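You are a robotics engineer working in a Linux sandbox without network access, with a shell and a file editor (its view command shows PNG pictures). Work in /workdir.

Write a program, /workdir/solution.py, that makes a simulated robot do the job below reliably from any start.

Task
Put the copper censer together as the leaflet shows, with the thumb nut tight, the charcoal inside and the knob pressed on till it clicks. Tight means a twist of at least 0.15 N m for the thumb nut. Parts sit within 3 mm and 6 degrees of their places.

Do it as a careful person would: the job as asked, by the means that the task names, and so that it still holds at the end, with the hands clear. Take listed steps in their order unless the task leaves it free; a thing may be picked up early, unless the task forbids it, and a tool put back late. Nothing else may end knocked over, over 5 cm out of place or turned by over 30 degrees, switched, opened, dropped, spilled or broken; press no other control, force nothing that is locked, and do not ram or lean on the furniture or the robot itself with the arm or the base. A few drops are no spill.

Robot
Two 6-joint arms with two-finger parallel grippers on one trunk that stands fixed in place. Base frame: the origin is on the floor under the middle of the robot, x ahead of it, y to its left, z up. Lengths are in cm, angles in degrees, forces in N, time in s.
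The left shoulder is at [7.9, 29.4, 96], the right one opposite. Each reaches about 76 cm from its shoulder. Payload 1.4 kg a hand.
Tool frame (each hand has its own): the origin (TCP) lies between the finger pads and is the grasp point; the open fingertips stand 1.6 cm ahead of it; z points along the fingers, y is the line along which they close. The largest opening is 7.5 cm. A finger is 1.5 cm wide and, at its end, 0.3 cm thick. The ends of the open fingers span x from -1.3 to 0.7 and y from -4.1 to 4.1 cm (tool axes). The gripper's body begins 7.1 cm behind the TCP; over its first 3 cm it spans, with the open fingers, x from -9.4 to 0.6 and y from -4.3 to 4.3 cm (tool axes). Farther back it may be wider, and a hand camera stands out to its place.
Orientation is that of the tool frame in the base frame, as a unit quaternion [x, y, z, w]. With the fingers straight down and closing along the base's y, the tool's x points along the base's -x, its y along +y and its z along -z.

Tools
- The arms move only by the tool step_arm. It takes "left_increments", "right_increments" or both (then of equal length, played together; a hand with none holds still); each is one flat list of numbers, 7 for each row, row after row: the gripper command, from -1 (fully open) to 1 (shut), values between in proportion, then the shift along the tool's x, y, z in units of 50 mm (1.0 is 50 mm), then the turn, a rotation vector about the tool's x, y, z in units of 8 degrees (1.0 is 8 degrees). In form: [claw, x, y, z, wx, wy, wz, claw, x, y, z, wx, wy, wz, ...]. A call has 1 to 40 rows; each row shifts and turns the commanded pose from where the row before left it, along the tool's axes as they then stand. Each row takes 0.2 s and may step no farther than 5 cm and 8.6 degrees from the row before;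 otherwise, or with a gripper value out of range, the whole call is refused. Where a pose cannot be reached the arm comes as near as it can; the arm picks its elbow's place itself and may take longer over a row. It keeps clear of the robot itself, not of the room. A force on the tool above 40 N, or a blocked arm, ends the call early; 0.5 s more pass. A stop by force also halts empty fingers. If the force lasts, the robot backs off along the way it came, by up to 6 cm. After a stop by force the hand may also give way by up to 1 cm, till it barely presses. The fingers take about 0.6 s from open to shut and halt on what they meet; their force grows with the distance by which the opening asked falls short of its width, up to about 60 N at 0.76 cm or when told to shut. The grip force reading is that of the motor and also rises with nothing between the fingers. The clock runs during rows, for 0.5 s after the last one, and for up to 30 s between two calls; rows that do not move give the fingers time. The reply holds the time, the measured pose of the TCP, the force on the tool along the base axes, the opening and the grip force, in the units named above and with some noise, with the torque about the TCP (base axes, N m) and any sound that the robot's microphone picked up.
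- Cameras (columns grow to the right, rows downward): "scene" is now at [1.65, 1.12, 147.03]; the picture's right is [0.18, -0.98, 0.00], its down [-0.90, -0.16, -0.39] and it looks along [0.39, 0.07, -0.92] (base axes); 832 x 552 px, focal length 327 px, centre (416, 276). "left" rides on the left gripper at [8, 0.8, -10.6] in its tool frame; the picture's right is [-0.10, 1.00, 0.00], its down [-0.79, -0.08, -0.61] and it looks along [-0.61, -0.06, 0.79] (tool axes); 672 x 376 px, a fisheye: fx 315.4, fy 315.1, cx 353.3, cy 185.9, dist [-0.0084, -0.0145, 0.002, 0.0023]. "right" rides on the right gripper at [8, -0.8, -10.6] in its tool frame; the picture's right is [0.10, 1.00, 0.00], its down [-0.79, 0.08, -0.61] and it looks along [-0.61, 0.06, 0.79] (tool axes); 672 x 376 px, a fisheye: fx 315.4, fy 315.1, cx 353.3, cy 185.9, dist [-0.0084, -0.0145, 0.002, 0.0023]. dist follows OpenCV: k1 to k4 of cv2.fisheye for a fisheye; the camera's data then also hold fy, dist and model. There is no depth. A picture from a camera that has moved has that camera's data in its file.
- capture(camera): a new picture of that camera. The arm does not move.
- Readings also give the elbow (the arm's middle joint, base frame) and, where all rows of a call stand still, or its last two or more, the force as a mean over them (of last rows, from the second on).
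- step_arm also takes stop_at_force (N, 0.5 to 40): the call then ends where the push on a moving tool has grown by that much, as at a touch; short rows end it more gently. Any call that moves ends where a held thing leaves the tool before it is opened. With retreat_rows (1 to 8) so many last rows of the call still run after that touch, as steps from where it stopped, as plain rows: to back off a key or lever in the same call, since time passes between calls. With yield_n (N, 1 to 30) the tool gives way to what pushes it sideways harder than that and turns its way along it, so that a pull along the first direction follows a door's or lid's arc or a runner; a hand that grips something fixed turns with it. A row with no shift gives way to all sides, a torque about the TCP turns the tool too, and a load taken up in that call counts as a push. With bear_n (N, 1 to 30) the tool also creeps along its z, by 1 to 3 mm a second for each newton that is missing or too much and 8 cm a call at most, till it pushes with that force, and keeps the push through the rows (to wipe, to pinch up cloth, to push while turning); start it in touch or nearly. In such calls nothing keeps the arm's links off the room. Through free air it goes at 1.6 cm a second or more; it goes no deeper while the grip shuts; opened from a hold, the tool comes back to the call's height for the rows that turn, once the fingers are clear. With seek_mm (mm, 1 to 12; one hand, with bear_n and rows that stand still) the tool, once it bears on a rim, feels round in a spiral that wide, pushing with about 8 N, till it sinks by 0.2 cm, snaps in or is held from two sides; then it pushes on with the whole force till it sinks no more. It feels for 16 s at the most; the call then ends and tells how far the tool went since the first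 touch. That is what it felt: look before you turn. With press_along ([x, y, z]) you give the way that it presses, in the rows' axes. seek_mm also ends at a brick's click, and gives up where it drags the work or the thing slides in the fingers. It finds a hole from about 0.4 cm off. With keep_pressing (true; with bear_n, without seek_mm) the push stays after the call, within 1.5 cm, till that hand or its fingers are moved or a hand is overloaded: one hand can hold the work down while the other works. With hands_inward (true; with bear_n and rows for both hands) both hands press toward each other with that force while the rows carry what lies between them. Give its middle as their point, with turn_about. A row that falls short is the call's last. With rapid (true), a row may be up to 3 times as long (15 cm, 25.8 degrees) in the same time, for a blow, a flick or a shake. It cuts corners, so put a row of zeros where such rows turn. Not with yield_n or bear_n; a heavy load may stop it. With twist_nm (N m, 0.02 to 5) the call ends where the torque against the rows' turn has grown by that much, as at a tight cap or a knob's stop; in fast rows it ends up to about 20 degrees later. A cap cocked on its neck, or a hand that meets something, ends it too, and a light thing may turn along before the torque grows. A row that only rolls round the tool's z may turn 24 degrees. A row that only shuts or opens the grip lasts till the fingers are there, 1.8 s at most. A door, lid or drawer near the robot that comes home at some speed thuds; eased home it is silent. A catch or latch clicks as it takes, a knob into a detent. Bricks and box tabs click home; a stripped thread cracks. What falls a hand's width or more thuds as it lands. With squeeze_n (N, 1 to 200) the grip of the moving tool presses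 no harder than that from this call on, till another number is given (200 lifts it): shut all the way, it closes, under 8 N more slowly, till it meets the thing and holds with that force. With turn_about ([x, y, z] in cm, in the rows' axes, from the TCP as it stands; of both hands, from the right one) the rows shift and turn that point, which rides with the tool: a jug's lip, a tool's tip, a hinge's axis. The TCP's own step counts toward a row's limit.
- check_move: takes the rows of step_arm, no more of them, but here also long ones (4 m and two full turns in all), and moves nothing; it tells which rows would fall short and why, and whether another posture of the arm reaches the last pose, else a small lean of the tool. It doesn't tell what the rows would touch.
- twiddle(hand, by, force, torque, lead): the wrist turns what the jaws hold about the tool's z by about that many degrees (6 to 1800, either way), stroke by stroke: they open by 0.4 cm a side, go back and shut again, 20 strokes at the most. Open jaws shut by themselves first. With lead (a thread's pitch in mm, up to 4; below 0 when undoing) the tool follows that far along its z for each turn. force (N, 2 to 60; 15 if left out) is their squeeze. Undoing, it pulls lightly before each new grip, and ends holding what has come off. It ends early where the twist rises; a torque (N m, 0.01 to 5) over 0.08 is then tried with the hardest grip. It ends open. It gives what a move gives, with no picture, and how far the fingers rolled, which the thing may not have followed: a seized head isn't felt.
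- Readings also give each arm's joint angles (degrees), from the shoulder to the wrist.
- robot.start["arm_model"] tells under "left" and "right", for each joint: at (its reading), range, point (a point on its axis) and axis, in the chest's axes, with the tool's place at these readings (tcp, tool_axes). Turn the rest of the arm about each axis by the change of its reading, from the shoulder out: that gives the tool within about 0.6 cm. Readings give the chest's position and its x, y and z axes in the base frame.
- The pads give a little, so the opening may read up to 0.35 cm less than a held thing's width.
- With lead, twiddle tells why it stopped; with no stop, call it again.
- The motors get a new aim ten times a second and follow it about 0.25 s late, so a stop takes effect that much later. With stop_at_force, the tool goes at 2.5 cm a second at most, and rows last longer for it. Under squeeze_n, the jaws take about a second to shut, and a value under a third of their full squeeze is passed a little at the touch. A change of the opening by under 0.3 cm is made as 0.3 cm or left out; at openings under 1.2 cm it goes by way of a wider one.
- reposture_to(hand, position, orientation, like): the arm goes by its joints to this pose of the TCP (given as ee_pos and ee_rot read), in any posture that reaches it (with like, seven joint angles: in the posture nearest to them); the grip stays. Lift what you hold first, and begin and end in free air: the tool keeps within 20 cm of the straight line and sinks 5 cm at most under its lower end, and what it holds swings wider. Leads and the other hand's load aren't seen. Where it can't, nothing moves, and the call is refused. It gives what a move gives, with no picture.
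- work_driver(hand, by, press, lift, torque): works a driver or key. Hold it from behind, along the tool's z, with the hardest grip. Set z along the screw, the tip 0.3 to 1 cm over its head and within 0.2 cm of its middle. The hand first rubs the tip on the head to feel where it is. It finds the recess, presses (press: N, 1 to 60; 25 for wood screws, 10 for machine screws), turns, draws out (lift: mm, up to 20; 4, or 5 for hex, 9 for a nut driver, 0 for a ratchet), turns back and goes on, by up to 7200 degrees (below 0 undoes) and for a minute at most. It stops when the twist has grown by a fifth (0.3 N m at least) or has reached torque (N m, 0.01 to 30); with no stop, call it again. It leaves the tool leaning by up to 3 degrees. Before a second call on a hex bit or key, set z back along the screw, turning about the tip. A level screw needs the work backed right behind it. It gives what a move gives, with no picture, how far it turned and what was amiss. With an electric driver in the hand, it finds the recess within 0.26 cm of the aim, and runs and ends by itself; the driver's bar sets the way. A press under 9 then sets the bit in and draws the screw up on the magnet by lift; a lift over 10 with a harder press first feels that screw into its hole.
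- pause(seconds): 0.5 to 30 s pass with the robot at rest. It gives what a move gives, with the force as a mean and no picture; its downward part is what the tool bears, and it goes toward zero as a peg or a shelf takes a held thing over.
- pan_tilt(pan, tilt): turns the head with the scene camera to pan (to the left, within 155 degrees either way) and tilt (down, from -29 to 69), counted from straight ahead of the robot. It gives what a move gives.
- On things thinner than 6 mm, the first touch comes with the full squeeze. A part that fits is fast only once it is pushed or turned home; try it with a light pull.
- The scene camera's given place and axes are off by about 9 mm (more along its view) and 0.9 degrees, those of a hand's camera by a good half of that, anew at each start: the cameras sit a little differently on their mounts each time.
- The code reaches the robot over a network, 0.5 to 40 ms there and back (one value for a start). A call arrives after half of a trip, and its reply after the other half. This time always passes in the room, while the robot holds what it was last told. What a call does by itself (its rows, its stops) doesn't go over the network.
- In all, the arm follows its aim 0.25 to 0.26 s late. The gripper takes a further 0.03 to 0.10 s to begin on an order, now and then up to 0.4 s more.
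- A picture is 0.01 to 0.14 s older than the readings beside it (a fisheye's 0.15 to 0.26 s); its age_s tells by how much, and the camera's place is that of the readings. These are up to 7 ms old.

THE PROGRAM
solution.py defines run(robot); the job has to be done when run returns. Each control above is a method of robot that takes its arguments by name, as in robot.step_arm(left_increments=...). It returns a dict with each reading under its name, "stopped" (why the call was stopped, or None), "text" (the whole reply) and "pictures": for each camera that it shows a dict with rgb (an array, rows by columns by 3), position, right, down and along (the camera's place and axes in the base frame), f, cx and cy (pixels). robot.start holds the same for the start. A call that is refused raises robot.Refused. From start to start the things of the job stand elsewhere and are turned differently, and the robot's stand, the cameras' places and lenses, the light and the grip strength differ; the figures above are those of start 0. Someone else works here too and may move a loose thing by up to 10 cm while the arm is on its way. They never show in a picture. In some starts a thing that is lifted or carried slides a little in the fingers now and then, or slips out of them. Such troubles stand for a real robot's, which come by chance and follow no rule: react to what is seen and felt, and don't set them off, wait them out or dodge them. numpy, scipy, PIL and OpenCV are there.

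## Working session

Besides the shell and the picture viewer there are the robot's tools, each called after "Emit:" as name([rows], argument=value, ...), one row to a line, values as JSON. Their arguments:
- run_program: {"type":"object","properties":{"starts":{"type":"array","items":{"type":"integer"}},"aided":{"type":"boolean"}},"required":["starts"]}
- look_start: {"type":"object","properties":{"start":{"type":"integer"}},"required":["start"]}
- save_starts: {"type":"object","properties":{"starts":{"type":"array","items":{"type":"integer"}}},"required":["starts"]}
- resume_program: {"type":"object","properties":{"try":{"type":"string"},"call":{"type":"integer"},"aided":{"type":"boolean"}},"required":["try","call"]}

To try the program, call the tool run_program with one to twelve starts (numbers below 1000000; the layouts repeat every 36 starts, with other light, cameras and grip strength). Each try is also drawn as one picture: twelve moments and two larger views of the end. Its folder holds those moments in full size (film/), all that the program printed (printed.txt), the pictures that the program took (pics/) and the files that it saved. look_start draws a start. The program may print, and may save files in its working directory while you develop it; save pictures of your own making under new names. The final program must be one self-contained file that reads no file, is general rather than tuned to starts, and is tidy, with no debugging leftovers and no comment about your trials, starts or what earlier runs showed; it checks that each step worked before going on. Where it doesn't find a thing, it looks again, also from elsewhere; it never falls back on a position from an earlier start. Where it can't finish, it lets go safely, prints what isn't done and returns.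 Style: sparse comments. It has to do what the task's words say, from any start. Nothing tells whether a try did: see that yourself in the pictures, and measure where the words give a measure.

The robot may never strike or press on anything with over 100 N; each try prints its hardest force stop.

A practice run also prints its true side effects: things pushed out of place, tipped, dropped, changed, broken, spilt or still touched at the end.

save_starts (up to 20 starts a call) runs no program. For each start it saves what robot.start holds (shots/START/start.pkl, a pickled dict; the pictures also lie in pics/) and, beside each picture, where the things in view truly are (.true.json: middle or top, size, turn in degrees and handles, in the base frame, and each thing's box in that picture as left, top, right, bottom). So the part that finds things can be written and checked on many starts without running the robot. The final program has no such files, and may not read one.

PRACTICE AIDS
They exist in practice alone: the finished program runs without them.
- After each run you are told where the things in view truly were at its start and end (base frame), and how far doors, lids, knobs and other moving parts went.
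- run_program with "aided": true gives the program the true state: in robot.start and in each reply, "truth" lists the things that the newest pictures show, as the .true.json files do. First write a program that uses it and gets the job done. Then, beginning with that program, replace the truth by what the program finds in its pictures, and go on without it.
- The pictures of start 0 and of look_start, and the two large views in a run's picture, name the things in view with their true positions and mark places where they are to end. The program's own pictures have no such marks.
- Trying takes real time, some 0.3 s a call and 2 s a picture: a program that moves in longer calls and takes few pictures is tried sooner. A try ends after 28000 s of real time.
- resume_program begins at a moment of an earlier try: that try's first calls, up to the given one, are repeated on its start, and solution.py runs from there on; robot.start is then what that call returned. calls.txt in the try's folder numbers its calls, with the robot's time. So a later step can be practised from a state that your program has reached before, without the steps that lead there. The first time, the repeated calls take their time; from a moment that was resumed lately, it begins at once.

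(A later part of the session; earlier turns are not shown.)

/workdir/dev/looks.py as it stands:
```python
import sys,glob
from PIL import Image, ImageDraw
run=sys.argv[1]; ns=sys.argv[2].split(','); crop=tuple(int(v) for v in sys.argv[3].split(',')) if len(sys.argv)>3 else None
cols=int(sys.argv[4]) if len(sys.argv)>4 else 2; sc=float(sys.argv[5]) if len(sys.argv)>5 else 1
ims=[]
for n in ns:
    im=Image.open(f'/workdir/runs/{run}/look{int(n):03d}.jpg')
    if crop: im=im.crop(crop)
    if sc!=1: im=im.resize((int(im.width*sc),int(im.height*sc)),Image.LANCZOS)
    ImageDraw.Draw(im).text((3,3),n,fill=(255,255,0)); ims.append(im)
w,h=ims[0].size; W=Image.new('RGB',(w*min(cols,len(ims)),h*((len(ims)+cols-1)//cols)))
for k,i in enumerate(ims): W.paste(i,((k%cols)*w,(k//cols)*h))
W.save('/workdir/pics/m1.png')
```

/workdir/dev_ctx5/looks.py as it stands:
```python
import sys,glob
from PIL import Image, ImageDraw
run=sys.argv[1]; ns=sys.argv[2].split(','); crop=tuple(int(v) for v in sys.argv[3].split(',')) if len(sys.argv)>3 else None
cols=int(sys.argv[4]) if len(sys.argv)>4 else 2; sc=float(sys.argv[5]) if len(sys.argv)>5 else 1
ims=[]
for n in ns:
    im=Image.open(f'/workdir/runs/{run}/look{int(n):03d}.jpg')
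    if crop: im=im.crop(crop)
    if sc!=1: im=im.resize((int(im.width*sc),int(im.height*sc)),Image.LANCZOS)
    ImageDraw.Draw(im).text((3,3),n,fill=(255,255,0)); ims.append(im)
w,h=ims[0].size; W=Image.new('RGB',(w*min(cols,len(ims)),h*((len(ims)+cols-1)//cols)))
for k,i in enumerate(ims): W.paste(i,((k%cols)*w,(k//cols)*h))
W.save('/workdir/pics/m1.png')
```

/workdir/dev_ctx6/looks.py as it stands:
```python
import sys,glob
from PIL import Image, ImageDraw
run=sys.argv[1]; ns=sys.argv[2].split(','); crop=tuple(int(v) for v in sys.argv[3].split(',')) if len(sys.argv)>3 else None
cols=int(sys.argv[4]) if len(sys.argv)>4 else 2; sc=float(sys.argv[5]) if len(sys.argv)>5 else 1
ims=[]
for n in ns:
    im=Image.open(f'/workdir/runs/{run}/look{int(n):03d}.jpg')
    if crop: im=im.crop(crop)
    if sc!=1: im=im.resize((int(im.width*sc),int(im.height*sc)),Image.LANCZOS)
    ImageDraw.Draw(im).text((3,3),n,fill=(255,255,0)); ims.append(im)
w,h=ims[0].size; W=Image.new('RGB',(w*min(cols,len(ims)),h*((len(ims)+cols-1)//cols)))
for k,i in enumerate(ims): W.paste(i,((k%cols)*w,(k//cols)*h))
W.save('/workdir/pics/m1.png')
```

```bash
cd /workdir; cat dev/task.py; cat dev/lib.py
```

```text
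class Builder(Handler):
    """Puts the censer together."""

    def seat(self, name):
        return np.r_[self.parts['foot'].at[:2], TABLE + SEATS[name]]

    def make_room(self, site):
        """Bring the foot to the site, and move each part that the censer would bar."""
        for _ in range(8):
            moves = self.clearing_moves(site)[1]
            if not moves:
                break
            self.shift_part(*moves[0])
            if moves[0][0].name == 'foot':
                site = self.seat('foot')

    def place_foot(self):
        site = self.choose_site()
        dbg('site', site)
        self.make_room(site)
        if np.linalg.norm(site - self.seat('foot')) > 2:
            raise Trouble('the foot is not where both hands can work on it')

    def fetch(self, name):
        """Take a part up for the censer, if need be by way of a place on the table; the hand leans more only if it must."""
        part, self.leeway = self.parts[name], 0
        self.make_room(self.seat('foot'))
        for _ in range(8):
            route = self.next_move(part, self.seat('foot'), self.others(part))
            if route and route.end[2] > TABLE + 1:
                self.pick(part, route)
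                return route
            move = (part, route) if route else self.leeway and self.unblocking_move(part, self.seat('foot'))
            if move:
                self.shift_part(*move)
            else:
                self.leeway = min(self.leeway + 5, 12)
        raise Trouble(f'there is no way to bring the {NAMES[name]} to the censer')

    def hover(self, arm, base, z, yaw):
        """Hold the part a little above the level z, over the axis of the part `base`."""
        top = max(part.top() for part in self.groups()[0])
        if np.linalg.norm((arm.held().at - base.at)[:2]) > 1.2 or arm.held().at[2] < z:
            self.travel(arm, *self.holding_pose(arm, np.r_[base.at[:2], max(z + 4.0, top + 2.0)], yaw))
            self.sight(arm, base)
        for _ in range(3):
            arm.go(*self.within_reach(arm, *self.holding_pose(arm, np.r_[base.at[:2], z + 1.5], yaw)), step=0.6)
            self.sight(arm, base)
            miss = arm.held().at - np.r_[base.at[:2], z + 1.5]
            dbg('   over', miss)
            if abs(miss[2]) < 0.7 and np.linalg.norm(miss[:2]) < 0.7:
                break

    def touch_down(self, arm, base, z, offset):
        arm.nudge(arm.hold.at, np.r_[base.at[:2] + offset, z], 0.06, 4)
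        arm.dip(arm.hold.at, z - 0.7)

    def back_off(self, arm, base, z, yaw):
        arm.dip(arm.hold.at, z + 1.2)
        self.sight(arm, base)
        p, R = self.within_reach(arm, *self.holding_pose(arm, np.r_[base.at[:2], z + 1.5], yaw))
        if np.linalg.norm(turn_of(R @ arm.R.T)) > np.radians(3):
            arm.go(p, R)
            self.sight(arm, base)

    def peck(self, arm, base, z, yaw, test):
        """Set the held part down at the level z, each time where it most likely goes in, till the test says so."""
        steps = np.arange(-20, 21) * 0.025
        grid = np.stack(np.meshgrid(steps, steps), -1)
        ways = attitude(arm.heading(base.at), 0)[:2, :2]
        odds = np.exp(-0.5 * ((grid @ ways / (0.2, 0.11)) ** 2).sum(-1))
        self.hover(arm, base, z, yaw)
        for _ in range(14):
            offset = grid.reshape(-1, 2)[cv2.GaussianBlur(odds, (0, 0), 3).argmax()]
            self.touch_down(arm, base, z, offset)
            tried = (arm.held().at - base.at)[:2]
            dbg('   peck', offset @ ways, '->', tried @ ways, round(arm.held().at[2] - z, 2))
            if test(arm, base, z):
                return
            odds *= 1 - 0.85 * np.exp(-(np.linalg.norm(grid - tried, axis=-1) / 0.13) ** 4)
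            self.back_off(arm, base, z, yaw)
        raise Trouble(f'the {NAMES[arm.load.name]} does not go on')

    def miss(self, arm, base, z):
        """Look how far the held part is from the level z on the axis of `base`: sideways and upward."""
        self.sight(arm, base)
        miss = arm.held().at - np.r_[base.at[:2], z]
        dbg('   MISS', miss, tell(arm.load.name, base.name))
        return np.linalg.norm(miss[:2]), miss[2]

    def sunk(self, arm, base, z):
        """Tell whether the held part has gone in below the level z; a stir helps it off a chamfer."""
        depth = DEPTHS.get(arm.load.name, 0.4)
        if arm.held().at[2] > z - 0.4:
            arm.stir(1.0, 1.8)
            dbg('   stirred', arm.held().at - np.r_[base.at[:2], z])
        if arm.held().at[2] > z - depth:
            return False
        aside, above = self.miss(arm, base, z)
        return above < -depth and aside < (0.6 if above < -0.4 else 0.25)

    def caught(self, arm, base, z):
        """Turn the nut on the rod's tip; a light pull then tells whether the thread has taken it."""
        arm.stir(1.0, 1.8)
        arm.follow(arm.orbit(arm.held().at, STROKE, arm.p, arm.R, -0.15), False)
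        level = arm.held().at[2]
        arm.dip(arm.hold.at, level + 1.0)
        dbg('   pull', level - z, arm.held().at[2] - level)
        return arm.held().at[2] < level + 0.55

    def offset_seen(self, arm, part):
        """How far a part on the censer is from its place and how much it tilts; None where the picture is unclear."""
        self.sight(arm, self.parts['foot'], part if part.shape.mark else None)
        seen, share = fit_body(arm.view, part, self.others(part), (0.5, 0.5, 0.02) if part.shape.mark else 0.3,
                               0.2 if part.shape.mark else 4, (10, 6, 4, 3, 2, 2))
        dbg('   share', share, seen.at - part.at)
        if part.shape.mark:
            seen = seen if part.name == 'pan' and share > 0.35 else part
            shift, contrast = find_mark(arm.view, seen)
            dbg('   mark', shift, contrast)
            return (seen.at + shift - part.at, 0.0) if contrast > 0.6 else None
        return (seen.at - part.at, np.degrees(np.linalg.norm(seen.up[:2]))) if share > 0.35 else None

    def sits(self, arm, part, slack=0.0):
        """Look at a part on the censer, if need be also from lower down, and tell whether it is in its place."""
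        part.at, views = self.seat(part.name), []
        for again in (False, True):
            if again:
                back = attitude(arm.yaw(), 0)[:, 0]
                arm.go(*self.within_reach(arm, arm.p + 3 * back + 0.5 * UP, attitude(arm.yaw(), max(arm.style[0] + 5, 28))))
            view = self.offset_seen(arm, part)
            dbg('   SITS', part.name, view, tell(part.name, 'bowl' if SEATS[part.name] > 8 else 'foot'))
            if view:
                views.append(view)
                shift, tilt = (np.mean(v, 0) for v in zip(*views))
                miss = max(np.linalg.norm(shift), np.linalg.norm((part.at + shift - self.support(part).at)[:2]))
                if part.name in THREADED or miss < SLACK[part.name] + slack and tilt < 4.5:
                    part.at = part.at + shift * bool(part.shape.mark)
                    return True
        if not views:
            part.fitted, part.lost = False, True
            raise Trouble(f'the {NAMES[part.name]} is not on the censer')
        part.at = part.at + shift
        return False

    def support(self, part):
        return self.parts[SUPPORTS.get(part.name, 'foot')]

    def release(self, arm):
        part = arm.load
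        part.at[2], part.fitted = TABLE + SEATS[part.name], True
        self.let_go(arm, GRIPS[part.name].release)
        self.withdraw(arm, part)

    def fit(self, name, insert):
        """Fetch a part, put it on and let go; it is gripped anew for as long as it does not sit right."""
        part, route = self.parts[name], self.fetch(name)
        for attempt in range(5):
            insert(route.arm, route.end_yaw)
            meant = route.arm.held().at - self.seat(name)
            self.release(route.arm)
            if self.sits(route.arm, part, 0.015 * attempt):
                checkpoint(self)
                return
            part.stray = np.clip(0.6 * (part.at - self.seat(name) - meant)[:2], -0.2, 0.2)
            self.pick(part, route._replace(yaw=route.end_yaw))
        raise Trouble(f'the {NAMES[name]} does not sit right')

    def thread(self, arm, yaw):
        name, foot = arm.load.name, self.parts['foot']
        self.peck(arm, foot, TABLE + ROD, yaw, self.sunk)
        arm.grip(0, GRIPS[name].squeeze / 4)
        self.lower(arm, self.seat(name), yaw)
        self.miss(arm, foot, TABLE + SEATS[name])

    def set_in(self, arm, yaw):
        """Bring the pan or the charcoal to just over its seat; pressing it down would drag it aside."""
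        part, bowl = arm.load, self.parts['bowl']
        z, offset = TABLE + SEATS[part.name], np.zeros(2)
        self.hover(arm, bowl, z, yaw)
        for attempt in range(12):
            goal = (self.support(part).at - bowl.at)[:2] / 2 - part.stray
            gap = max(0.25, PAN_RIM + 0.15 - arm.spot(TIP)[2] + arm.held().at[2])
            arm.nudge(arm.hold.at, np.r_[bowl.at[:2] + goal + offset, z + gap], 0.05, 4)
            arm.dip(arm.hold.at, z + gap, 2.5)
            self.sight(arm, bowl)
            miss = arm.held().middle()[:2] - bowl.at[:2] - goal
            above = arm.held().at[2] - z - gap
            dbg('   SET', offset, '->', miss, 'gap', round(gap, 2), round(above, 2), tell(part.name, 'bowl'))
            if -0.15 - (gap == 0.25) < above < 0.35 and np.linalg.norm(miss) < 0.1 + 0.012 * attempt:
                return
            offset = np.clip(offset - 0.4 * miss, -0.3, 0.3)
            if above < 0.7:
                arm.dip(arm.hold.at, z + 1.2)
        raise Trouble(f'the {NAMES[part.name]} does not come to the middle')

    def cover(self, arm, yaw):
        self.peck(arm, self.parts['bowl'], self.parts['bowl'].top(), yaw, self.sunk)

    def clicked(self):
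        return 'snap' in self.link.heard or 'click' in self.link.heard

    def press_home(self, arm):
        """Press the held knob ever harder till it clicks."""
        for force in (10, 16, 16, 22):
            if not self.clicked():
                arm.press(arm.hold.at, force)
                dbg('   press', force, arm.held().at - self.seat('knob'))
            if not self.clicked() and force == 16:
                arm.stir(0.6, 1.2)
        arm.press(arm.hold.at, 10)
        arm.press(arm.hold.at, 1)

    def fit_knob(self):
        """Put the knob on the lid's peg and press; till it clicks, it is gripped anew, which sets it straight."""
        knob, lid = self.parts['knob'], self.parts['lid']
        if knob.fitted and self.clicked():
            return
        route = self.fetch('knob')
        arm, self.link.heard = route.arm, ''
        self.peck(arm, lid, lid.top(), route.end_yaw, self.sunk)
        for _ in range(4):
            self.press_home(arm)
            self.release(arm)
            if self.clicked():
                self.look(arm); dbg('KNOB', tell('knob', 'lid'))
                return
            self.sits(arm, knob)
            self.grasp(knob, route._replace(yaw=route.end_yaw))
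        raise Trouble('the knob does not click')

    def start_nut(self):
        route = self.fetch('nut')
        nut, foot = self.parts['nut'], self.parts['foot']
        self.peck(route.arm, foot, TABLE + ROD, route.end_yaw, self.caught)
        self.let_go(route.arm, GRIPS['nut'].release)
        nut.at, nut.fitted = np.r_[foot.at[:2], TABLE + ROD - 0.22], True

    def stroke(self, arm, angle, force, look):
        """Roll back, grip the nut and turn it by `angle`, pressing down with `force`; gives the twist read at the end."""
        nut, grip = self.parts['nut'], GRIPS['nut']
        pose = grasp_pose('nut', nut.at - UP * 0.1, arm.yaw(), grip.lean, 0)
        arm.follow(arm.orbit(nut.at, STROKE - angle, *pose))
        if look:
            self.sight(arm, nut)
        arm.place(PAD, nut.at + UP * (grip.height - 0.1), 0.25, 0.25)
        miss = arm.spot(PAD) - nut.at
        arm.grip(0, grip.squeeze, 5)
        if abs(arm.width - grip.width) > 0.3:
            raise Trouble('the fingers missed the thumb nut')
        if force:
            arm.press(PAD, force)
        begun = arm.roll()
        arm.follow(arm.orbit(nut.at, STROKE, arm.p, arm.R, -0.12, 4 if force else 8), False, force)
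        twist = self.link.state[arm.name + '_ft_torque'][2]
        nut.at[2] = max(nut.at[2] - PITCH * (arm.roll() - begun) / 360, TABLE + SEATS['nut'])
        dbg('   stroke', force, round(arm.roll() - begun), 'pad', miss, 'twist', twist, 'lag', (arm.aim - arm.q - arm.sag)[5].round(2), tell('nut', 'foot') if look else '')
        arm.press(PAD, 0)
        arm.grip(TURNING_WIDTH, rows=3)
        return twist

    def holds_twist(self, arm, idle):
        """The foot would spin before the nut is tight, so these short strokes press it onto the table."""
        good = 0
        for force in (12, 12, 18, 18):
            twist = self.stroke(arm, 55, force, True) - idle
            good += twist > TIGHT + 0.08
            if good == 2 or twist < 0.08:
                break
        return good == 2

    def tighten(self):
        nut, lean = self.parts['nut'], GRIPS['nut'].lean
        far = {arm: np.linalg.norm(nut.at[:2] - arm.base) for arm in self.arms}
        arm = min(self.arms, key=lambda arm: np.linalg.norm(arm.p - nut.at))
        if np.linalg.norm(arm.p - nut.at) < 4 and far[arm] > max(45, min(far.values()) + 1.5):
            self.withdraw(arm, nut)
        if np.linalg.norm(arm.p - nut.at) > 3:
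            arm = min(far, key=far.get)
            arm.claw = 1 - 2 * TURNING_WIDTH / FULL_OPEN
            self.travel(arm, *grasp_pose('nut', nut.at + UP * 4, arm.heading(nut.at), lean, 0))
            self.sight(arm, nut)
            arm.go(*grasp_pose('nut', nut.at, arm.heading(nut.at), lean, 0), step=0.7)
        for stroke in range(22):
            near = nut.at[2] < TABLE + SEATS['nut'] + 0.2
            twist = self.stroke(arm, 2 * STROKE, 0, near or stroke % 2 == 0)
            idle = np.median(self.twists or [0.08])
            if not near:
                self.twists.append(twist)
            if (twist > idle + 0.06 or nut.at[2] == TABLE + SEATS['nut']) and self.holds_twist(arm, idle):
                nut.at = self.seat('nut')
                self.withdraw(arm, nut)
                self.look(arm); dbg('TIGHT', tell('nut', 'foot')); checkpoint(self)
                return
        raise Trouble('the thumb nut does not get tight')

    def recover(self):
        """Free the hands and look for everything anew."""
        for arm in self.arms:
            if not arm.load:
                arm.press(PAD, 0)
                arm.grip(np.clip(arm.width + 1.2, 2.5, FULL_OPEN), rows=4)
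        self.survey()
        for arm in self.arms:
            if arm.load:
                self.put_aside(arm)

    def persist(self, step, *arguments):
        for attempt in range(6):
            try:
                if attempt:
                    self.recover()
                return step(*arguments)
            except Trouble as trouble:
                dbg('RETRY', trouble)
                if attempt == 5:
                    raise

    def steps(self):
        return [('find the parts', self.get_bearings),
                ('stand the foot within reach', self.place_foot),
                ('put the stem on the rod', self.fit, 'stem', self.thread),
                ('put the ash dish on the rod', self.fit, 'dish', self.thread),
                ('put the bowl on the rod', self.fit, 'bowl', self.thread),
                ('start the thumb nut', self.start_nut),
                ('tighten the thumb nut', self.tighten),
                ('stand the fire pan in the bowl', self.fit, 'pan', self.set_in),
                ('lay the charcoal on the pan', self.fit, 'disc', self.set_in),
                ('put the lid on', self.fit, 'lid', self.cover),
                ('press the knob on', self.fit_knob)]
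import os, sys, json, glob, pickle
from PIL import Image
for _f in ('motion','vision','shapes','sight','fingers','survey','seats','bench','plan'):
    if os.path.exists(f'/workdir/dev/{_f}.py'): exec(compile(open(f'/workdir/dev/{_f}.py').read(), _f+'.py', 'exec'))
np.set_printoptions(precision=2, suppress=True, linewidth=170)
def shot(f):
    s=json.load(open(f[:-4]+'.json')); s['rgb']=np.array(Image.open(f).convert('RGB')); return s
def truth_of(st):
    th={}
    for c in ['scene','left','right']:
        for t in json.load(open(f'/workdir/shots/{st%36}/pics/000_{c}.true.json'))['things']: th[t['name'].split()[-1]]=t
    return {k:np.r_[t['centre'][:2],74.] for k,t in th.items() if k!='leaflet'}
def zoom(cam,bodies,size=330,pad=8,rot=True,gamma=.7,pts=None,box=None):
    O=[b.outline(cam,[o for o in bodies if o is not b]) for b in bodies]
    uv=np.vstack([o[1] for o in O]+[np.zeros((0,2))])
    if box is None:
        if not len(uv): return np.zeros((size,size,3),np.uint8)
        c=(uv.min(0)+uv.max(0))/2; h=(uv.max(0)-uv.min(0)).max()/2+pad
    else: c,h=np.array(box[:2]),box[2]
    s=size/2/h*(-1 if rot and cam.dist is not None else 1)
    M=np.array([[s,0,size/2-s*c[0]],[0,s,size/2-s*c[1]]])
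    im=(255*(np.clip(cv2.warpAffine(cam.rgb,M,(size,size),flags=cv2.INTER_CUBIC),0,255)/255)**gamma).astype(np.uint8)
    for P,col in ((uv,(0,255,255)),(pts,(255,0,0))):
        if P is not None:
            for p in P@M[:,:2].T+M[:,2]: cv2.circle(im,tuple(int(v*16) for v in p),14,col,-1,cv2.LINE_AA,4)
    return im
def sheet(ims,cols,out='/workdir/pics/m1.png'):
    ims=list(ims)
    while len(ims)%cols: ims.append(np.zeros_like(ims[0]))
    Image.fromarray(np.vstack([np.hstack(ims[i:i+cols]) for i in range(0,len(ims),cols)])).save(out)
def label(im,t): cv2.putText(im,t,(3,13),0,.45,(255,255,0),1,cv2.LINE_AA); return im
def shots(run):
    log=pickle.load(open(f'/workdir/runs/{run}/log.pkl','rb'))
    fs=sorted((f for f in glob.glob(f'/workdir/runs/{run}/pics/*.png') if '/000_' not in f),key=lambda f:int(f.split('/')[-1].split('_')[0]))
    L=[l for l in log if isinstance(l,dict) and l['control']=='capture']
    assert len(fs)==len(L),(len(fs),len(L))
    for f,l in zip(fs,L):
        l['file']=f; l['cam']=l['args']['camera']
        l['T']={t['name'].split()[-1]:np.r_[t['centre'][:2],t['foot_top_z'][0]] for t in l['reply'].get('truth',[]) if t['name']!='leaflet'}
    return L
CAL=[f'008_start{i}' for i in (3,7,10,17,25,31)]
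def prep(f,grey=None):
    cam=Camera(shot(f)); cam.grey=table_colour(cam) if grey is None else grey
    cam.looks=materials(cam,cam.grey); cam.hidden=np.zeros(cam.rgb.shape[:2],np.float32); return cam
def trust(offset, weight, reach): return weight / (1 + (offset / (0.22 * reach)) ** 2) ** 2
def camfit(cam,B,sched=(8,6,4,3,2,2)):
    '''true camera pose from bodies at their true places'''
    for reach in sched:
        H=np.diag([1/9]*3+[1/.1**2]*3); g=np.zeros(6); n=0;ss=0
        for b in B:
            X,nr,off,w,_=match(cam,b,[o for o in B if o is not b],reach)
            if len(X)<5: continue
            G=pull(cam,X,nr); J=-np.c_[G,np.cross(X-cam.at,G)]; w=trust(off,w,reach)
            H+=J.T@(J*w[:,None]); g+=J.T@(w*off); n+=w.sum(); ss+=(w*off**2).sum()
        d=np.linalg.solve(H,g); cam.at=cam.at+d[:3]; cam.R=turn(d[3:])@cam.R
    return n,(ss/max(n,1))**.5,np.sqrt(np.diag(np.linalg.inv(H)))*.5
def camstart(cam,B):
    P=[];U=[];W=[]
    for b in B:
        m=b.point(b.shape.height/2); far=np.linalg.norm(m-cam.at)
        if not cam.sees(cam.project(m),10): continue
        sc,nb=search(cam,b,.6+.1*far,scales=(.93,1,1.07))
        if sc>.5: P.append(m);U.append(cam.project(nb.point(b.shape.height/2)));W.append(sc)
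    if not P: return 0
    from scipy.optimize import least_squares
    at,R=cam.at.copy(),cam.R.copy(); P=np.array(P);U=np.array(U)
    def f(x):
        cam.at=at+x[:3]; cam.R=turn(x[3:])@R
        return np.r_[(cam.project(P)-U).ravel()/2,x[:3]/1.0,x[3:]/.06]
    f(least_squares(f,np.zeros(6),loss='soft_l1').x); return len(P)
def dbg(*a): pass
def dbg_look(*a): pass
def replay(run):
    """logged looks of a run: (entry, cam, standing parts, held body, truth)"""
    log=pickle.load(open(f'/workdir/runs/{run}/log.pkl','rb'))
    fs=sorted((f for f in glob.glob(f'/workdir/runs/{run}/pics/*.png') if '/000_' not in f),key=lambda f:int(f.split('/')[-1].split('_')[0]))
    L=[l for l in log if l and l['control']=='capture']
    assert len(fs)==len(L),(len(fs),len(L))
    for f,l in zip(fs,L): l['file']=f; l['T']={t['name'].split()[-1]:t for t in l['reply'].get('truth',[])}
    return L
def load_look(l):
    k=l['look']; cam=prep(l['file'],k['grey']); cam.at,cam.R=k['at'],k['R']
    cam.hidden=finger_mask(cam,k['p'],k['Rt'],k['w'])
    P={}
    for n,(at,up) in k['bodies'].items(): P[n]=Part(n,at); P[n].up=up
    return cam,P,(Body(SHAPES[k['load']],*k['held']) if k['load'] else None)
```

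```bash
cd /workdir; cat seg.sh; ls runs | tail -14; ./seg.sh 033_start165 205 300 210 | head -120
```

```text
#!/bin/bash
# seg.sh RUN from to [width]
awk -v a=$2 -v b=$3 '$1>=a && $1<=b' runs/$1/dbg.txt | grep -v -e ' nudge' -e ' dip ' -e ' search' -e '  at ' -e ' lift ' -e '   fit' -e 'still' -e CHECKP | sed -e 's/shift.*held/held/' -e 's/ shift \[.*//' -e 's/np.float64//g' -e 's/; the commanded pose.*//' | cut -c1-${4:-190}
032_start171
032_start172
033_start156
033_start159
033_start165
033_start166
033_start168
033_start172
033_start179
033_start187
033_start190
033_start209
033_start211
033_start213
205 LOOK left p [43.4  -3.08 88.32]
205    share 0.7668161434977578 [-0.01 -0.03 -0.02]
205    SITS bowl (array([-0.01, -0.03, -0.02]), (0.8312223281628207)) TRUE bowl off [0. 0.] z 0.05 tilt 0 rel 5 base yaw -115
205 STEP start the thumb nut 291 27
205 PICK nut (18, 0, (-6.797296537745217), (34.64708693430866), array([40.03, -6.47, 82.45])) right
205 travel left [ 20.  50. 100.] z 90.31691721143024 margin 0.6 25
206 travel right [ 48.37 -26.08  80.63] z 80.63105651629515 margin 1.8 25
209 LOOK right p [ 48.51 -25.6   81.3 ]
212 LOOK right p [ 48.61 -26.32  77.67]
215 LOOK right p [ 48.72 -26.91  76.31]
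215    miss [ 0.16 -0.09  0.26]
216    miss [ 0.03 -0.05  0.07]
217    width 2.59 moved [ 0.03 -0.05  0.05]
220    hold 0.87 0.92 [ 0.01 -0.02 -0.  ] [ 0.81  0.15 -0.26]
220 LOOK right p [ 48.36 -26.86  77.66] held nut at [ 48.59 -26.91  75.55] up [0.13 0.26] tilt 0.3/1 err [ 0.89 -0.01  0.04] rel-foot est [  8.56 -20.44] err [ 0.16 -0.83]
220 travel right [39.83 -6.6  89.74] z 91.65698791204927 margin 1.4 25
221   ! step_arm stopped in row 7 (right hand): the held thing left the tool
221 RETRY the thumb nut slipped out of the fingers
225 travel right [ 20. -50. 100.] z 86.92861035148171 margin 3.8 16
228 found nut [ 49.95 -22.81  74.  ] [0.45 0.49]
228 PICK nut (18, 0, (-30.716131642858045), (34.64708693430866), array([40.03, -6.47, 82.45])) right
228 travel right [ 49.69 -22.66  80.63] z 80.63105651629515 margin 0.3 27
231 LOOK right p [ 49.83 -22.85  80.78]
234 LOOK right p [ 49.86 -22.78  77.74]
237 LOOK right p [ 49.83 -22.89  76.23]
237    miss [0.12 0.01 0.18]
237    miss [0.12 0.01 0.18]
238    width 2.57 moved [0.13 0.01 0.16]
241    hold 0.5 0.75 [-0.1  -0.02  0.03] [ 1.2  -0.82 -0.38]
241 LOOK right p [ 49.64 -22.93  77.88] held nut at [ 49.88 -23.09  75.67] up [-1.01 -0.13] tilt 1.0/179 err [ 0.66  0.31 -0.04] rel-foot est [  9.84 -16.62] err [-0.07 -0.52]
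241 travel right [39.8  -6.58 89.85] z 91.87984400134982 margin 1.4 25
244    hold 0.73 0.8 [-0.04 -0.03  0.06] [ 0.41  0.12 -0.13]
244 LOOK right p [40.03 -6.8  89.6 ] held nut at [40.24 -6.75 87.38] up [0.5  1.49] tilt 1.6/178 err [ 0.15  0.66 -0.03] rel-foot est [ 0.54 -0.27] err [-0.26 -0.15]
247    hold 0.78 0.75 [-0.03 -0.04  0.02] [ 0.78  0.1  -0.24]
247 LOOK right p [39.5  -6.61 87.08] held nut at [39.75 -6.5  84.86] up [-0.39 -0.13] tilt 0.4/179 err [ 0.14  0.7  -0.05] rel-foot est [-0.01 -0.11] err [-0.32 -0.21]
247    over [-0.01 -0.11  0.07]
252    peck [0. 0.] -> [-0.02 -0.01] -0.24
255    pull -0.3397204020902933 0.92215844686433
258    hold 0.48 0.42 [-0.03  0.   -0.01] [-2.72  0.48  0.92]
258    hold again 0.48 [-0.45 -0.1   0.47] [-6.25  1.1   2.34]
258 LOOK right p [40.14 -6.12 86.85] held nut at [40.27 -6.26 84.62] up [-1.78 -2.76] tilt 3.3/176 err [ 0.55  1.   -0.09] rel-foot est [0.36 0.28] err [-0.07  0.25]
262    hold 0.71 0.68 [-0.02 -0.01  0.01] [-0.08 -0.06  0.02]
262    hold again 0.65 [ 0.67  0.01 -0.97] [-8.76 -3.78  3.7 ]
262 LOOK right p [39.53 -6.74 86.59] held nut at [39.75 -6.63 84.38] up [0.25 0.17] tilt 0.3/179 err [ 0.25  0.47 -0.13] rel-foot est [-0.11  0.06] err [-0.31 -0.14]
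267    peck [0.15 0.01] -> [0.41 0.19] -0.85
270    pull -1.0245867527270605 1.1423691851906455
274    hold 0.61 0.55 [-0.04  0.01  0.02] [-1.72  0.18  0.56]
274    hold again 0.55 [ 0.36 -0.02 -0.53] [-8.48 -0.55  3.4 ]
274 LOOK right p [40.21 -5.85 87.25] held nut at [40.39 -5.88 85.03] up [-2.86 -5.6 ] tilt 6.3/173 err [ 0.55  1.05 -0.09] rel-foot est [0.46 0.68] err [-0.07  0.31]
278    hold 0.71 0.77 [-0.04 -0.03  0.04] [ 0.12  0.02 -0.04]
278 LOOK right p [39.46 -6.6  86.64] held nut at [39.68 -6.5  84.43] up [0.13 0.21] tilt 0.2/179 err [ 0.18  0.6  -0.08] rel-foot est [-0.08  0.  ] err [-0.28 -0.19]
283    peck [0.15 0.01] -> [0.19 0.09] -0.36
286    pull -0.4367945837990135 0.8685768704580568
289    hold 0.54 0.57 [-0.01 -0.    0.  ] [-0.25  0.44  0.07]
289    hold again 0.96 [-1.32  0.11  1.62] [-4.17 -2.26  1.54]
289 LOOK right p [39.8  -6.03 86.9 ] held nut at [39.91 -6.17 84.68] up [-1.07 -2.95] tilt 3.1/176 err [ 0.6   1.1  -0.14] rel-foot est [0.04 0.34] err [0.03 0.31]
293    hold 0.81 0.81 [-0.03 -0.01  0.03] [ 0.12 -0.45 -0.03]
293 LOOK right p [39.47 -6.52 86.62] held nut at [39.7  -6.42 84.41] up [0.15 0.32] tilt 0.4/178 err [ 0.3   0.48 -0.1 ] rel-foot est [-0.21  0.24] err [-0.31 -0.16]
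300    peck [-0.18 -0.  ] -> [-0.14 -0.03] -0.32
```

```bash
cd /workdir; ./seg.sh 033_start211 185 240 210 | grep -v 'hold' | head -40; echo; ./seg.sh 033_start159 120 160 210 | head -60
```

```text
186 LOOK right p [48.14 -6.95 77.61]
189 LOOK right p [48.22 -6.82 76.26]
189    miss [0.11 0.01 0.17]
189    miss [0.11 0.01 0.17]
190    width 2.57 moved [0.09 0.03 0.16]
193 LOOK right p [48.17 -6.92 78.24] held nut at [48.24 -6.87 75.95] up [ 0.65 -0.29] tilt 0.7/0 err [-0.16  0.03 -0.06] rel-foot est [  0.07 -19.1 ] err [ 0.28 -0.1 ]
193 travel right [44.2  -3.29 78.3 ] z 80.24377115849452 margin 1.6 8
194   ! step_arm stopped in row 7 (right hand): the held thing left the tool
194 RETRY the thumb nut slipped out of the fingers
198 travel right [ 20. -50. 100.] z 79.27759427752619 margin 1.2 23
201 found nut [46.53 -9.98 74.  ] [-0.47  0.22]
201 PICK nut (10, 0, (26.278630127073185), (34.935145949625515), array([44.28, -3.25, 74.  ])) right
201 travel right [ 46.37 -10.06  80.66] z 80.6648077530122 margin 1.6 30
204 LOOK right p [46.43 -9.73 80.91]
207 LOOK right p [ 46.52 -10.37  77.71]
210 LOOK right p [ 46.33 -10.49  76.29]
210    miss [-0.01  0.13  0.2 ]
210    miss [-0.01  0.13  0.2 ]
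211    width 2.5 moved [-0.01  0.11  0.17]
214 LOOK right p [ 46.15 -10.61  77.95] held nut at [ 46.53 -10.43  75.86] up [4.15 3.48] tilt 5.4/178 err [-0.62 -0.38  0.14] rel-foot est [ -1.75 -22.69] err [-0.3  -0.55]
214 travel right [43.81 -3.63 78.04] z 79.94896954680253 margin 1.1 9
218 LOOK right p [43.65 -3.61 77.66] held nut at [44.1  -3.23 75.61] up [0.58 0.3 ] tilt 0.7/173 err [-0.69 -0.33  0.1 ] rel-foot est [ -4.2  -15.55] err [-0.4  -0.55]
219    lower [-0.01 -0.05  0.17]
220    lower [-0.   -0.04  0.15]
221    lower [-0.   -0.03  0.13]
222    lower [-0.03  0.02  0.1 ]
225 LOOK right p [43.89 -3.54 76.06] held nut at [44.38 -3.15 74.02] up [-0.4  -0.06] tilt 0.4/179 err [-0.63 -0.35  0.01] rel-foot est [ -3.95 -15.35] err [-0.36 -0.45]
231 LOOK right p [44.66 -3.11 79.15]
231 PICK nut (10, 0, (-40.58018008884027), (-22.804417025536825), array([48.47, 12.15, 82.45])) left
231 travel right [ 20. -50. 100.] z 81.14983975334842 margin 1.7 23
232 travel left [44.53 -3.   80.66] z 88.6648077530122 margin 1.3 43
236 LOOK left p [44.3  -3.26 80.48]
239 LOOK left p [44.52 -2.88 77.52]

120    hold 0.04 0.37 [ 0.14 -0.03  0.11] [-3.63 -0.26  1.2 ]
120    hold again 0.87 [ 0.58 -0.03 -0.46] [-3.18 -0.27  1.04]
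120 LOOK left p [35.45 13.56 78.39] held dish at [34.21 14.14 76.16] up [ 3.55 -0.72] tilt 3.6/1 err [-0.55 -0.76  0.35] rel-foot est [-5.35 16.04] err [-0.21  0.73]
120 travel left [40.48 -2.71 89.6 ] z 82.38898540090914 margin 0.4 18
123    hold 0.8 0.84 [-0.   -0.   -0.02] [ 0.54  0.34 -0.19]
123 LOOK left p [40.11 -2.74 87.91] held dish at [39.16 -1.92 85.61] up [0.66 0.05] tilt 0.7/2 err [-0.73 -0.92  0.3 ] rel-foot est [-0.35 -0.3 ] err [-0.34  0.3 ]
126    hold 0.83 0.85 [ 0.   -0.   -0.02] [ 0.47  0.31 -0.17]
126 LOOK left p [40.81 -3.01 87.32] held dish at [39.93 -2.23 84.98] up [-0.79  1.12] tilt 1.4/4 err [-0.58 -0.82  0.37] rel-foot est [ 0.26 -0.79] err [-0.35  0.22]
126    over [ 0.26 -0.79  0.19]
129    hold 0.84 0.86 [ 0.   -0.   -0.02] [ 0.54  0.35 -0.19]
129 LOOK left p [40.61 -2.38 88.  ] held dish at [39.72 -1.61 85.66] up [-0.6   1.09] tilt 1.2/4 err [-0.59 -0.8   0.35] rel-foot est [ 0.04 -0.16] err [-0.37  0.25]
129    over [ 0.04 -0.16  0.87]
132    hold 0.82 0.81 [ 0.   -0.01 -0.01] [ 0.94  0.6  -0.33]
132 LOOK left p [40.36 -2.19 86.57] held dish at [39.43 -1.38 84.26] up [0.3  0.07] tilt 0.3/2 err [-0.57 -0.78  0.15] rel-foot est [-0.16  0.05] err [-0.26  0.25]
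132    over [-0.16  0.05 -0.53]
137    peck [0. 0.] -> [-0.75 -0.14] -0.73
138 RETRY the ash dish slipped out of the fingers
139   ! step_arm stopped in row 1 (left hand): the held thing left the tool
139 RETRY stopped in row 1 (left hand): the held thing left the tool
143 travel left [ 20.  50. 100.] z 88.14107635760314 margin 1.1 26
146 found bowl [47.89 12.54 74.  ] [ 0.59 -1.86]
148 travel left [39.19 13.14 93.  ] z 93.0 margin 5.6 27
152 LOOK left p [39.55 12.9  92.83]
152 travel left [ 20.  50. 100.] z 92.8258040809582 margin 7.2 20
153 travel right [ 39.19 -14.86  93.  ] z 93.0 margin 4.9 26
156 LOOK right p [ 38.98 -15.15  92.27]
156 travel right [ 20. -50. 100.] z 92.26823582984444 margin 6.4 20
157 travel left [39.19 29.14 93.  ] z 93.0 margin 5.4 19
160 LOOK left p [39.54 28.8  93.14]
160 found dish [ 41.46 -14.42  74.  ] [  1.86 -11.82]
160 PICK dish (15, 0, (23.74133583834836), (40.776254766044964), array([39.42, -1.19, 80.4 ])) right
160 travel left [ 20.  50. 100.] z 93.14429867827567 margin 7.2 15
```

```bash
cd /workdir; grep -h -e 'slipped' runs/03[123]*/dbg.txt | awk '{print $4,$5}' | sort | uniq -c; for r in runs/029* runs/031* runs/032* runs/033*; do grep -H -e 'slipped' $r/dbg.txt | sed 's/dbg.txt//; s/runs.//; s/slipped.*//'; done; ./seg.sh 033_start168 425 445 250
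```

```text
      2 ash dish
      3 fire pan
      1 foot slipped
      3 thumb nut
029_start101/:25 RETRY the foot 
029_start106/:112 RETRY the bowl 
031_start110/:218 RETRY the thumb nut 
031_start139/:96 RETRY the ash dish 
032_start152/:28 RETRY the fire pan 
032_start156/:448 RETRY the fire pan 
032_start165/:766 RETRY the fire pan 
033_start156/:27 RETRY the foot 
033_start159/:138 RETRY the ash dish 
033_start165/:221 RETRY the thumb nut 
033_start211/:194 RETRY the thumb nut 
430 LOOK right p [43.34 -2.56 88.88]
430    share 0.7272727272727273 [-0.14 -0.03 -0.  ]
430    mark [0.05 0.1  0.  ] 0.99987024
430    SITS pan (array([-0.09,  0.07, -0.  ]), 0.0) TRUE pan off [-0.1  0.1] z 0.01 tilt 0 rel 201 base yaw 118
430 STEP lay the charcoal on the pan 848 40
430 PICK disc (39, 0, (-4.017139792782982), (-4.647144127909083), array([ 52.03, -33.73,  74.  ])) right
430 travel right [ 67.68 -34.32  80.36] z 90.35714596145696 margin 0.2 35
433 LOOK right p [ 68.25 -34.6   81.39]
434   ! step_arm stopped in row 5 (right hand): the force on the tool passed its limit at 40 N (the readings are from after the stop)
434 RETRY stopped in row 5 (right hand): the force on the tool passed its limit at 40 N (the readings are from after the stop)
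438 travel right [ 20. -50. 100.] z 79.78566251563538 margin 0.3 22
441 PICK disc (39, 0, (-3.456680131263748), (-4.647144127909083), array([ 52.03, -33.73,  74.  ])) right
441 travel right [ 67.52 -33.71  80.36] z 80.35714596145696 margin 3.0 32
445 LOOK right p [ 67.8  -33.71  80.44]
```

```bash
cd /workdir; cat dev/t3.py; python3 dev/t3.py 033_start168 431 436 right; python3 - <<'E'
import pickle
log=pickle.load(open('runs/033_start168/log.pkl','rb'))
for l in log[430:436]:
    r=l['reply']; print(l['n'],l['control'],r.get('right_wrist_force'),r.get('right_joint angles'),r.get('right_elbow'), r.get('right_ee_pos'))
import numpy as np
for t in log[432]['reply']['truth']: print(t['name'],t['centre'])
st=pickle.load(open('shots/0/start.pkl','rb'))
print(st['arm_model']['right']['range'], st['arm_model']['left']['range'])
E
python3 dev/looks.py 033_start165 231,234,237,241 
```

```text
exec(open('/workdir/dev/lib.py').read())
log=pickle.load(open(f'/workdir/runs/{sys.argv[1]}/log.pkl','rb'))
for i in range(int(sys.argv[2])-1,int(sys.argv[3])):
    l=log[i]; a=l['arms'][sys.argv[4]]; b=log[i+1]['arms'][sys.argv[4]]
    if l['control']!='capture': print(l['n'],len(list(l['args'].values())[0])//7 if l['control']=='step_arm' else 'p',a['q'].round(1),(b['aim']-a['q']).round(1),b['sag'][:5].round(1),'z',a['p'][2].round(2),'w',a['w'])
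431 36 [-4.1 71.8 35.9 36.4 92.1  3.7] [-0.5  0.9  0.3 -1.1 -0.6 -0.2] [-0.2 -1.2  1.3 -0.  -0. ] z 80.52 w 5.46
432 p [-4.1 71.8 35.9 36.4 92.1  3.6] [-0.5  0.9  0.3 -1.1 -0.6 -0.1] [-0.2 -1.2  1.3 -0.  -0. ] z 80.51 w 5.46
434 5 [-3.1 71.5 48.3 27.6 93.   3.2] [0. 0. 0. 0. 0. 0.] [-0.2 -1.2  1.3 -0.  -0. ] z 75.7 w 5.43
435 3 [-3.1 71.5 48.3 27.6 93.   3.3] [-0.   0.   0.  -0.  -0.  -0.1] [-0.2 -1.2  1.3 -0.  -0. ] z 75.71 w 5.46
436 4 [-3.1 71.5 48.2 27.6 93.   3.3] [-0.  -0.   0.1 -0.  -0.  -0.1] [-0.2 -1.2  1.3 -0.  -0. ] z 75.73 w 5.46
431 step_arm [-7.3, 0.8, 0.3] [-4.1, 71.8, 0.0, 35.9, 36.4, 92.1, 3.7] [32.99, -31.89, 104.2] [68.58, -34.83, 80.49]
432 pause [-7.4, 1.2, 0.6] [-4.1, 71.8, 0.0, 35.9, 36.4, 92.1, 3.6] [32.99, -31.89, 104.2] [68.58, -34.83, 80.48]
433 capture None None None None
434 step_arm [-6.1, 0.3, 1.2] [-3.1, 71.5, 0.0, 48.3, 27.6, 93.0, 3.2] [33.01, -31.51, 104.38] [66.39, -33.9, 74.78]
435 step_arm [-5.4, 0.2, 0.1] [-3.1, 71.5, 0.0, 48.3, 27.6, 93.0, 3.3] [33.01, -31.51, 104.38] [66.39, -33.9, 74.8]
436 step_arm [-4.6, -0.1, -0.6] [-3.1, 71.5, 0.0, 48.2, 27.6, 93.0, 3.3] [33.01, -31.51, 104.38] [66.41, -33.9, 74.82]
onyx censer foot [43.9, -2.1, 78.7]
turned stem [43.8, -2.1, 78.4]
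brass ash dish [43.8, -2.1, 81.0]
copper bowl [43.9, -2.2, 83.2]
iron fire pan [43.8, -2.1, 84.1]
charcoal disc [67.7, -34.3, 74.6]
pierced lid [59.4, -23.0, 77.2]
thumb nut [43.9, -2.1, 83.2]
wooden knob [43.9, 19.4, 75.2]
leaflet [77.7, 3.1, 87.3]
[[-148.0, 173.0], [-88.0, 118.0], [0.0, 0.0], [2.0, 175.0], [-88.0, 88.0], [2.0, 178.0], [-118.0, 118.0]] [[-148.0, 173.0], [-88.0, 118.0], [0.0, 0.0], [2.0, 175.0], [-88.0, 88.0], [2.0, 178.0], [-118.0, 118.0]]
```

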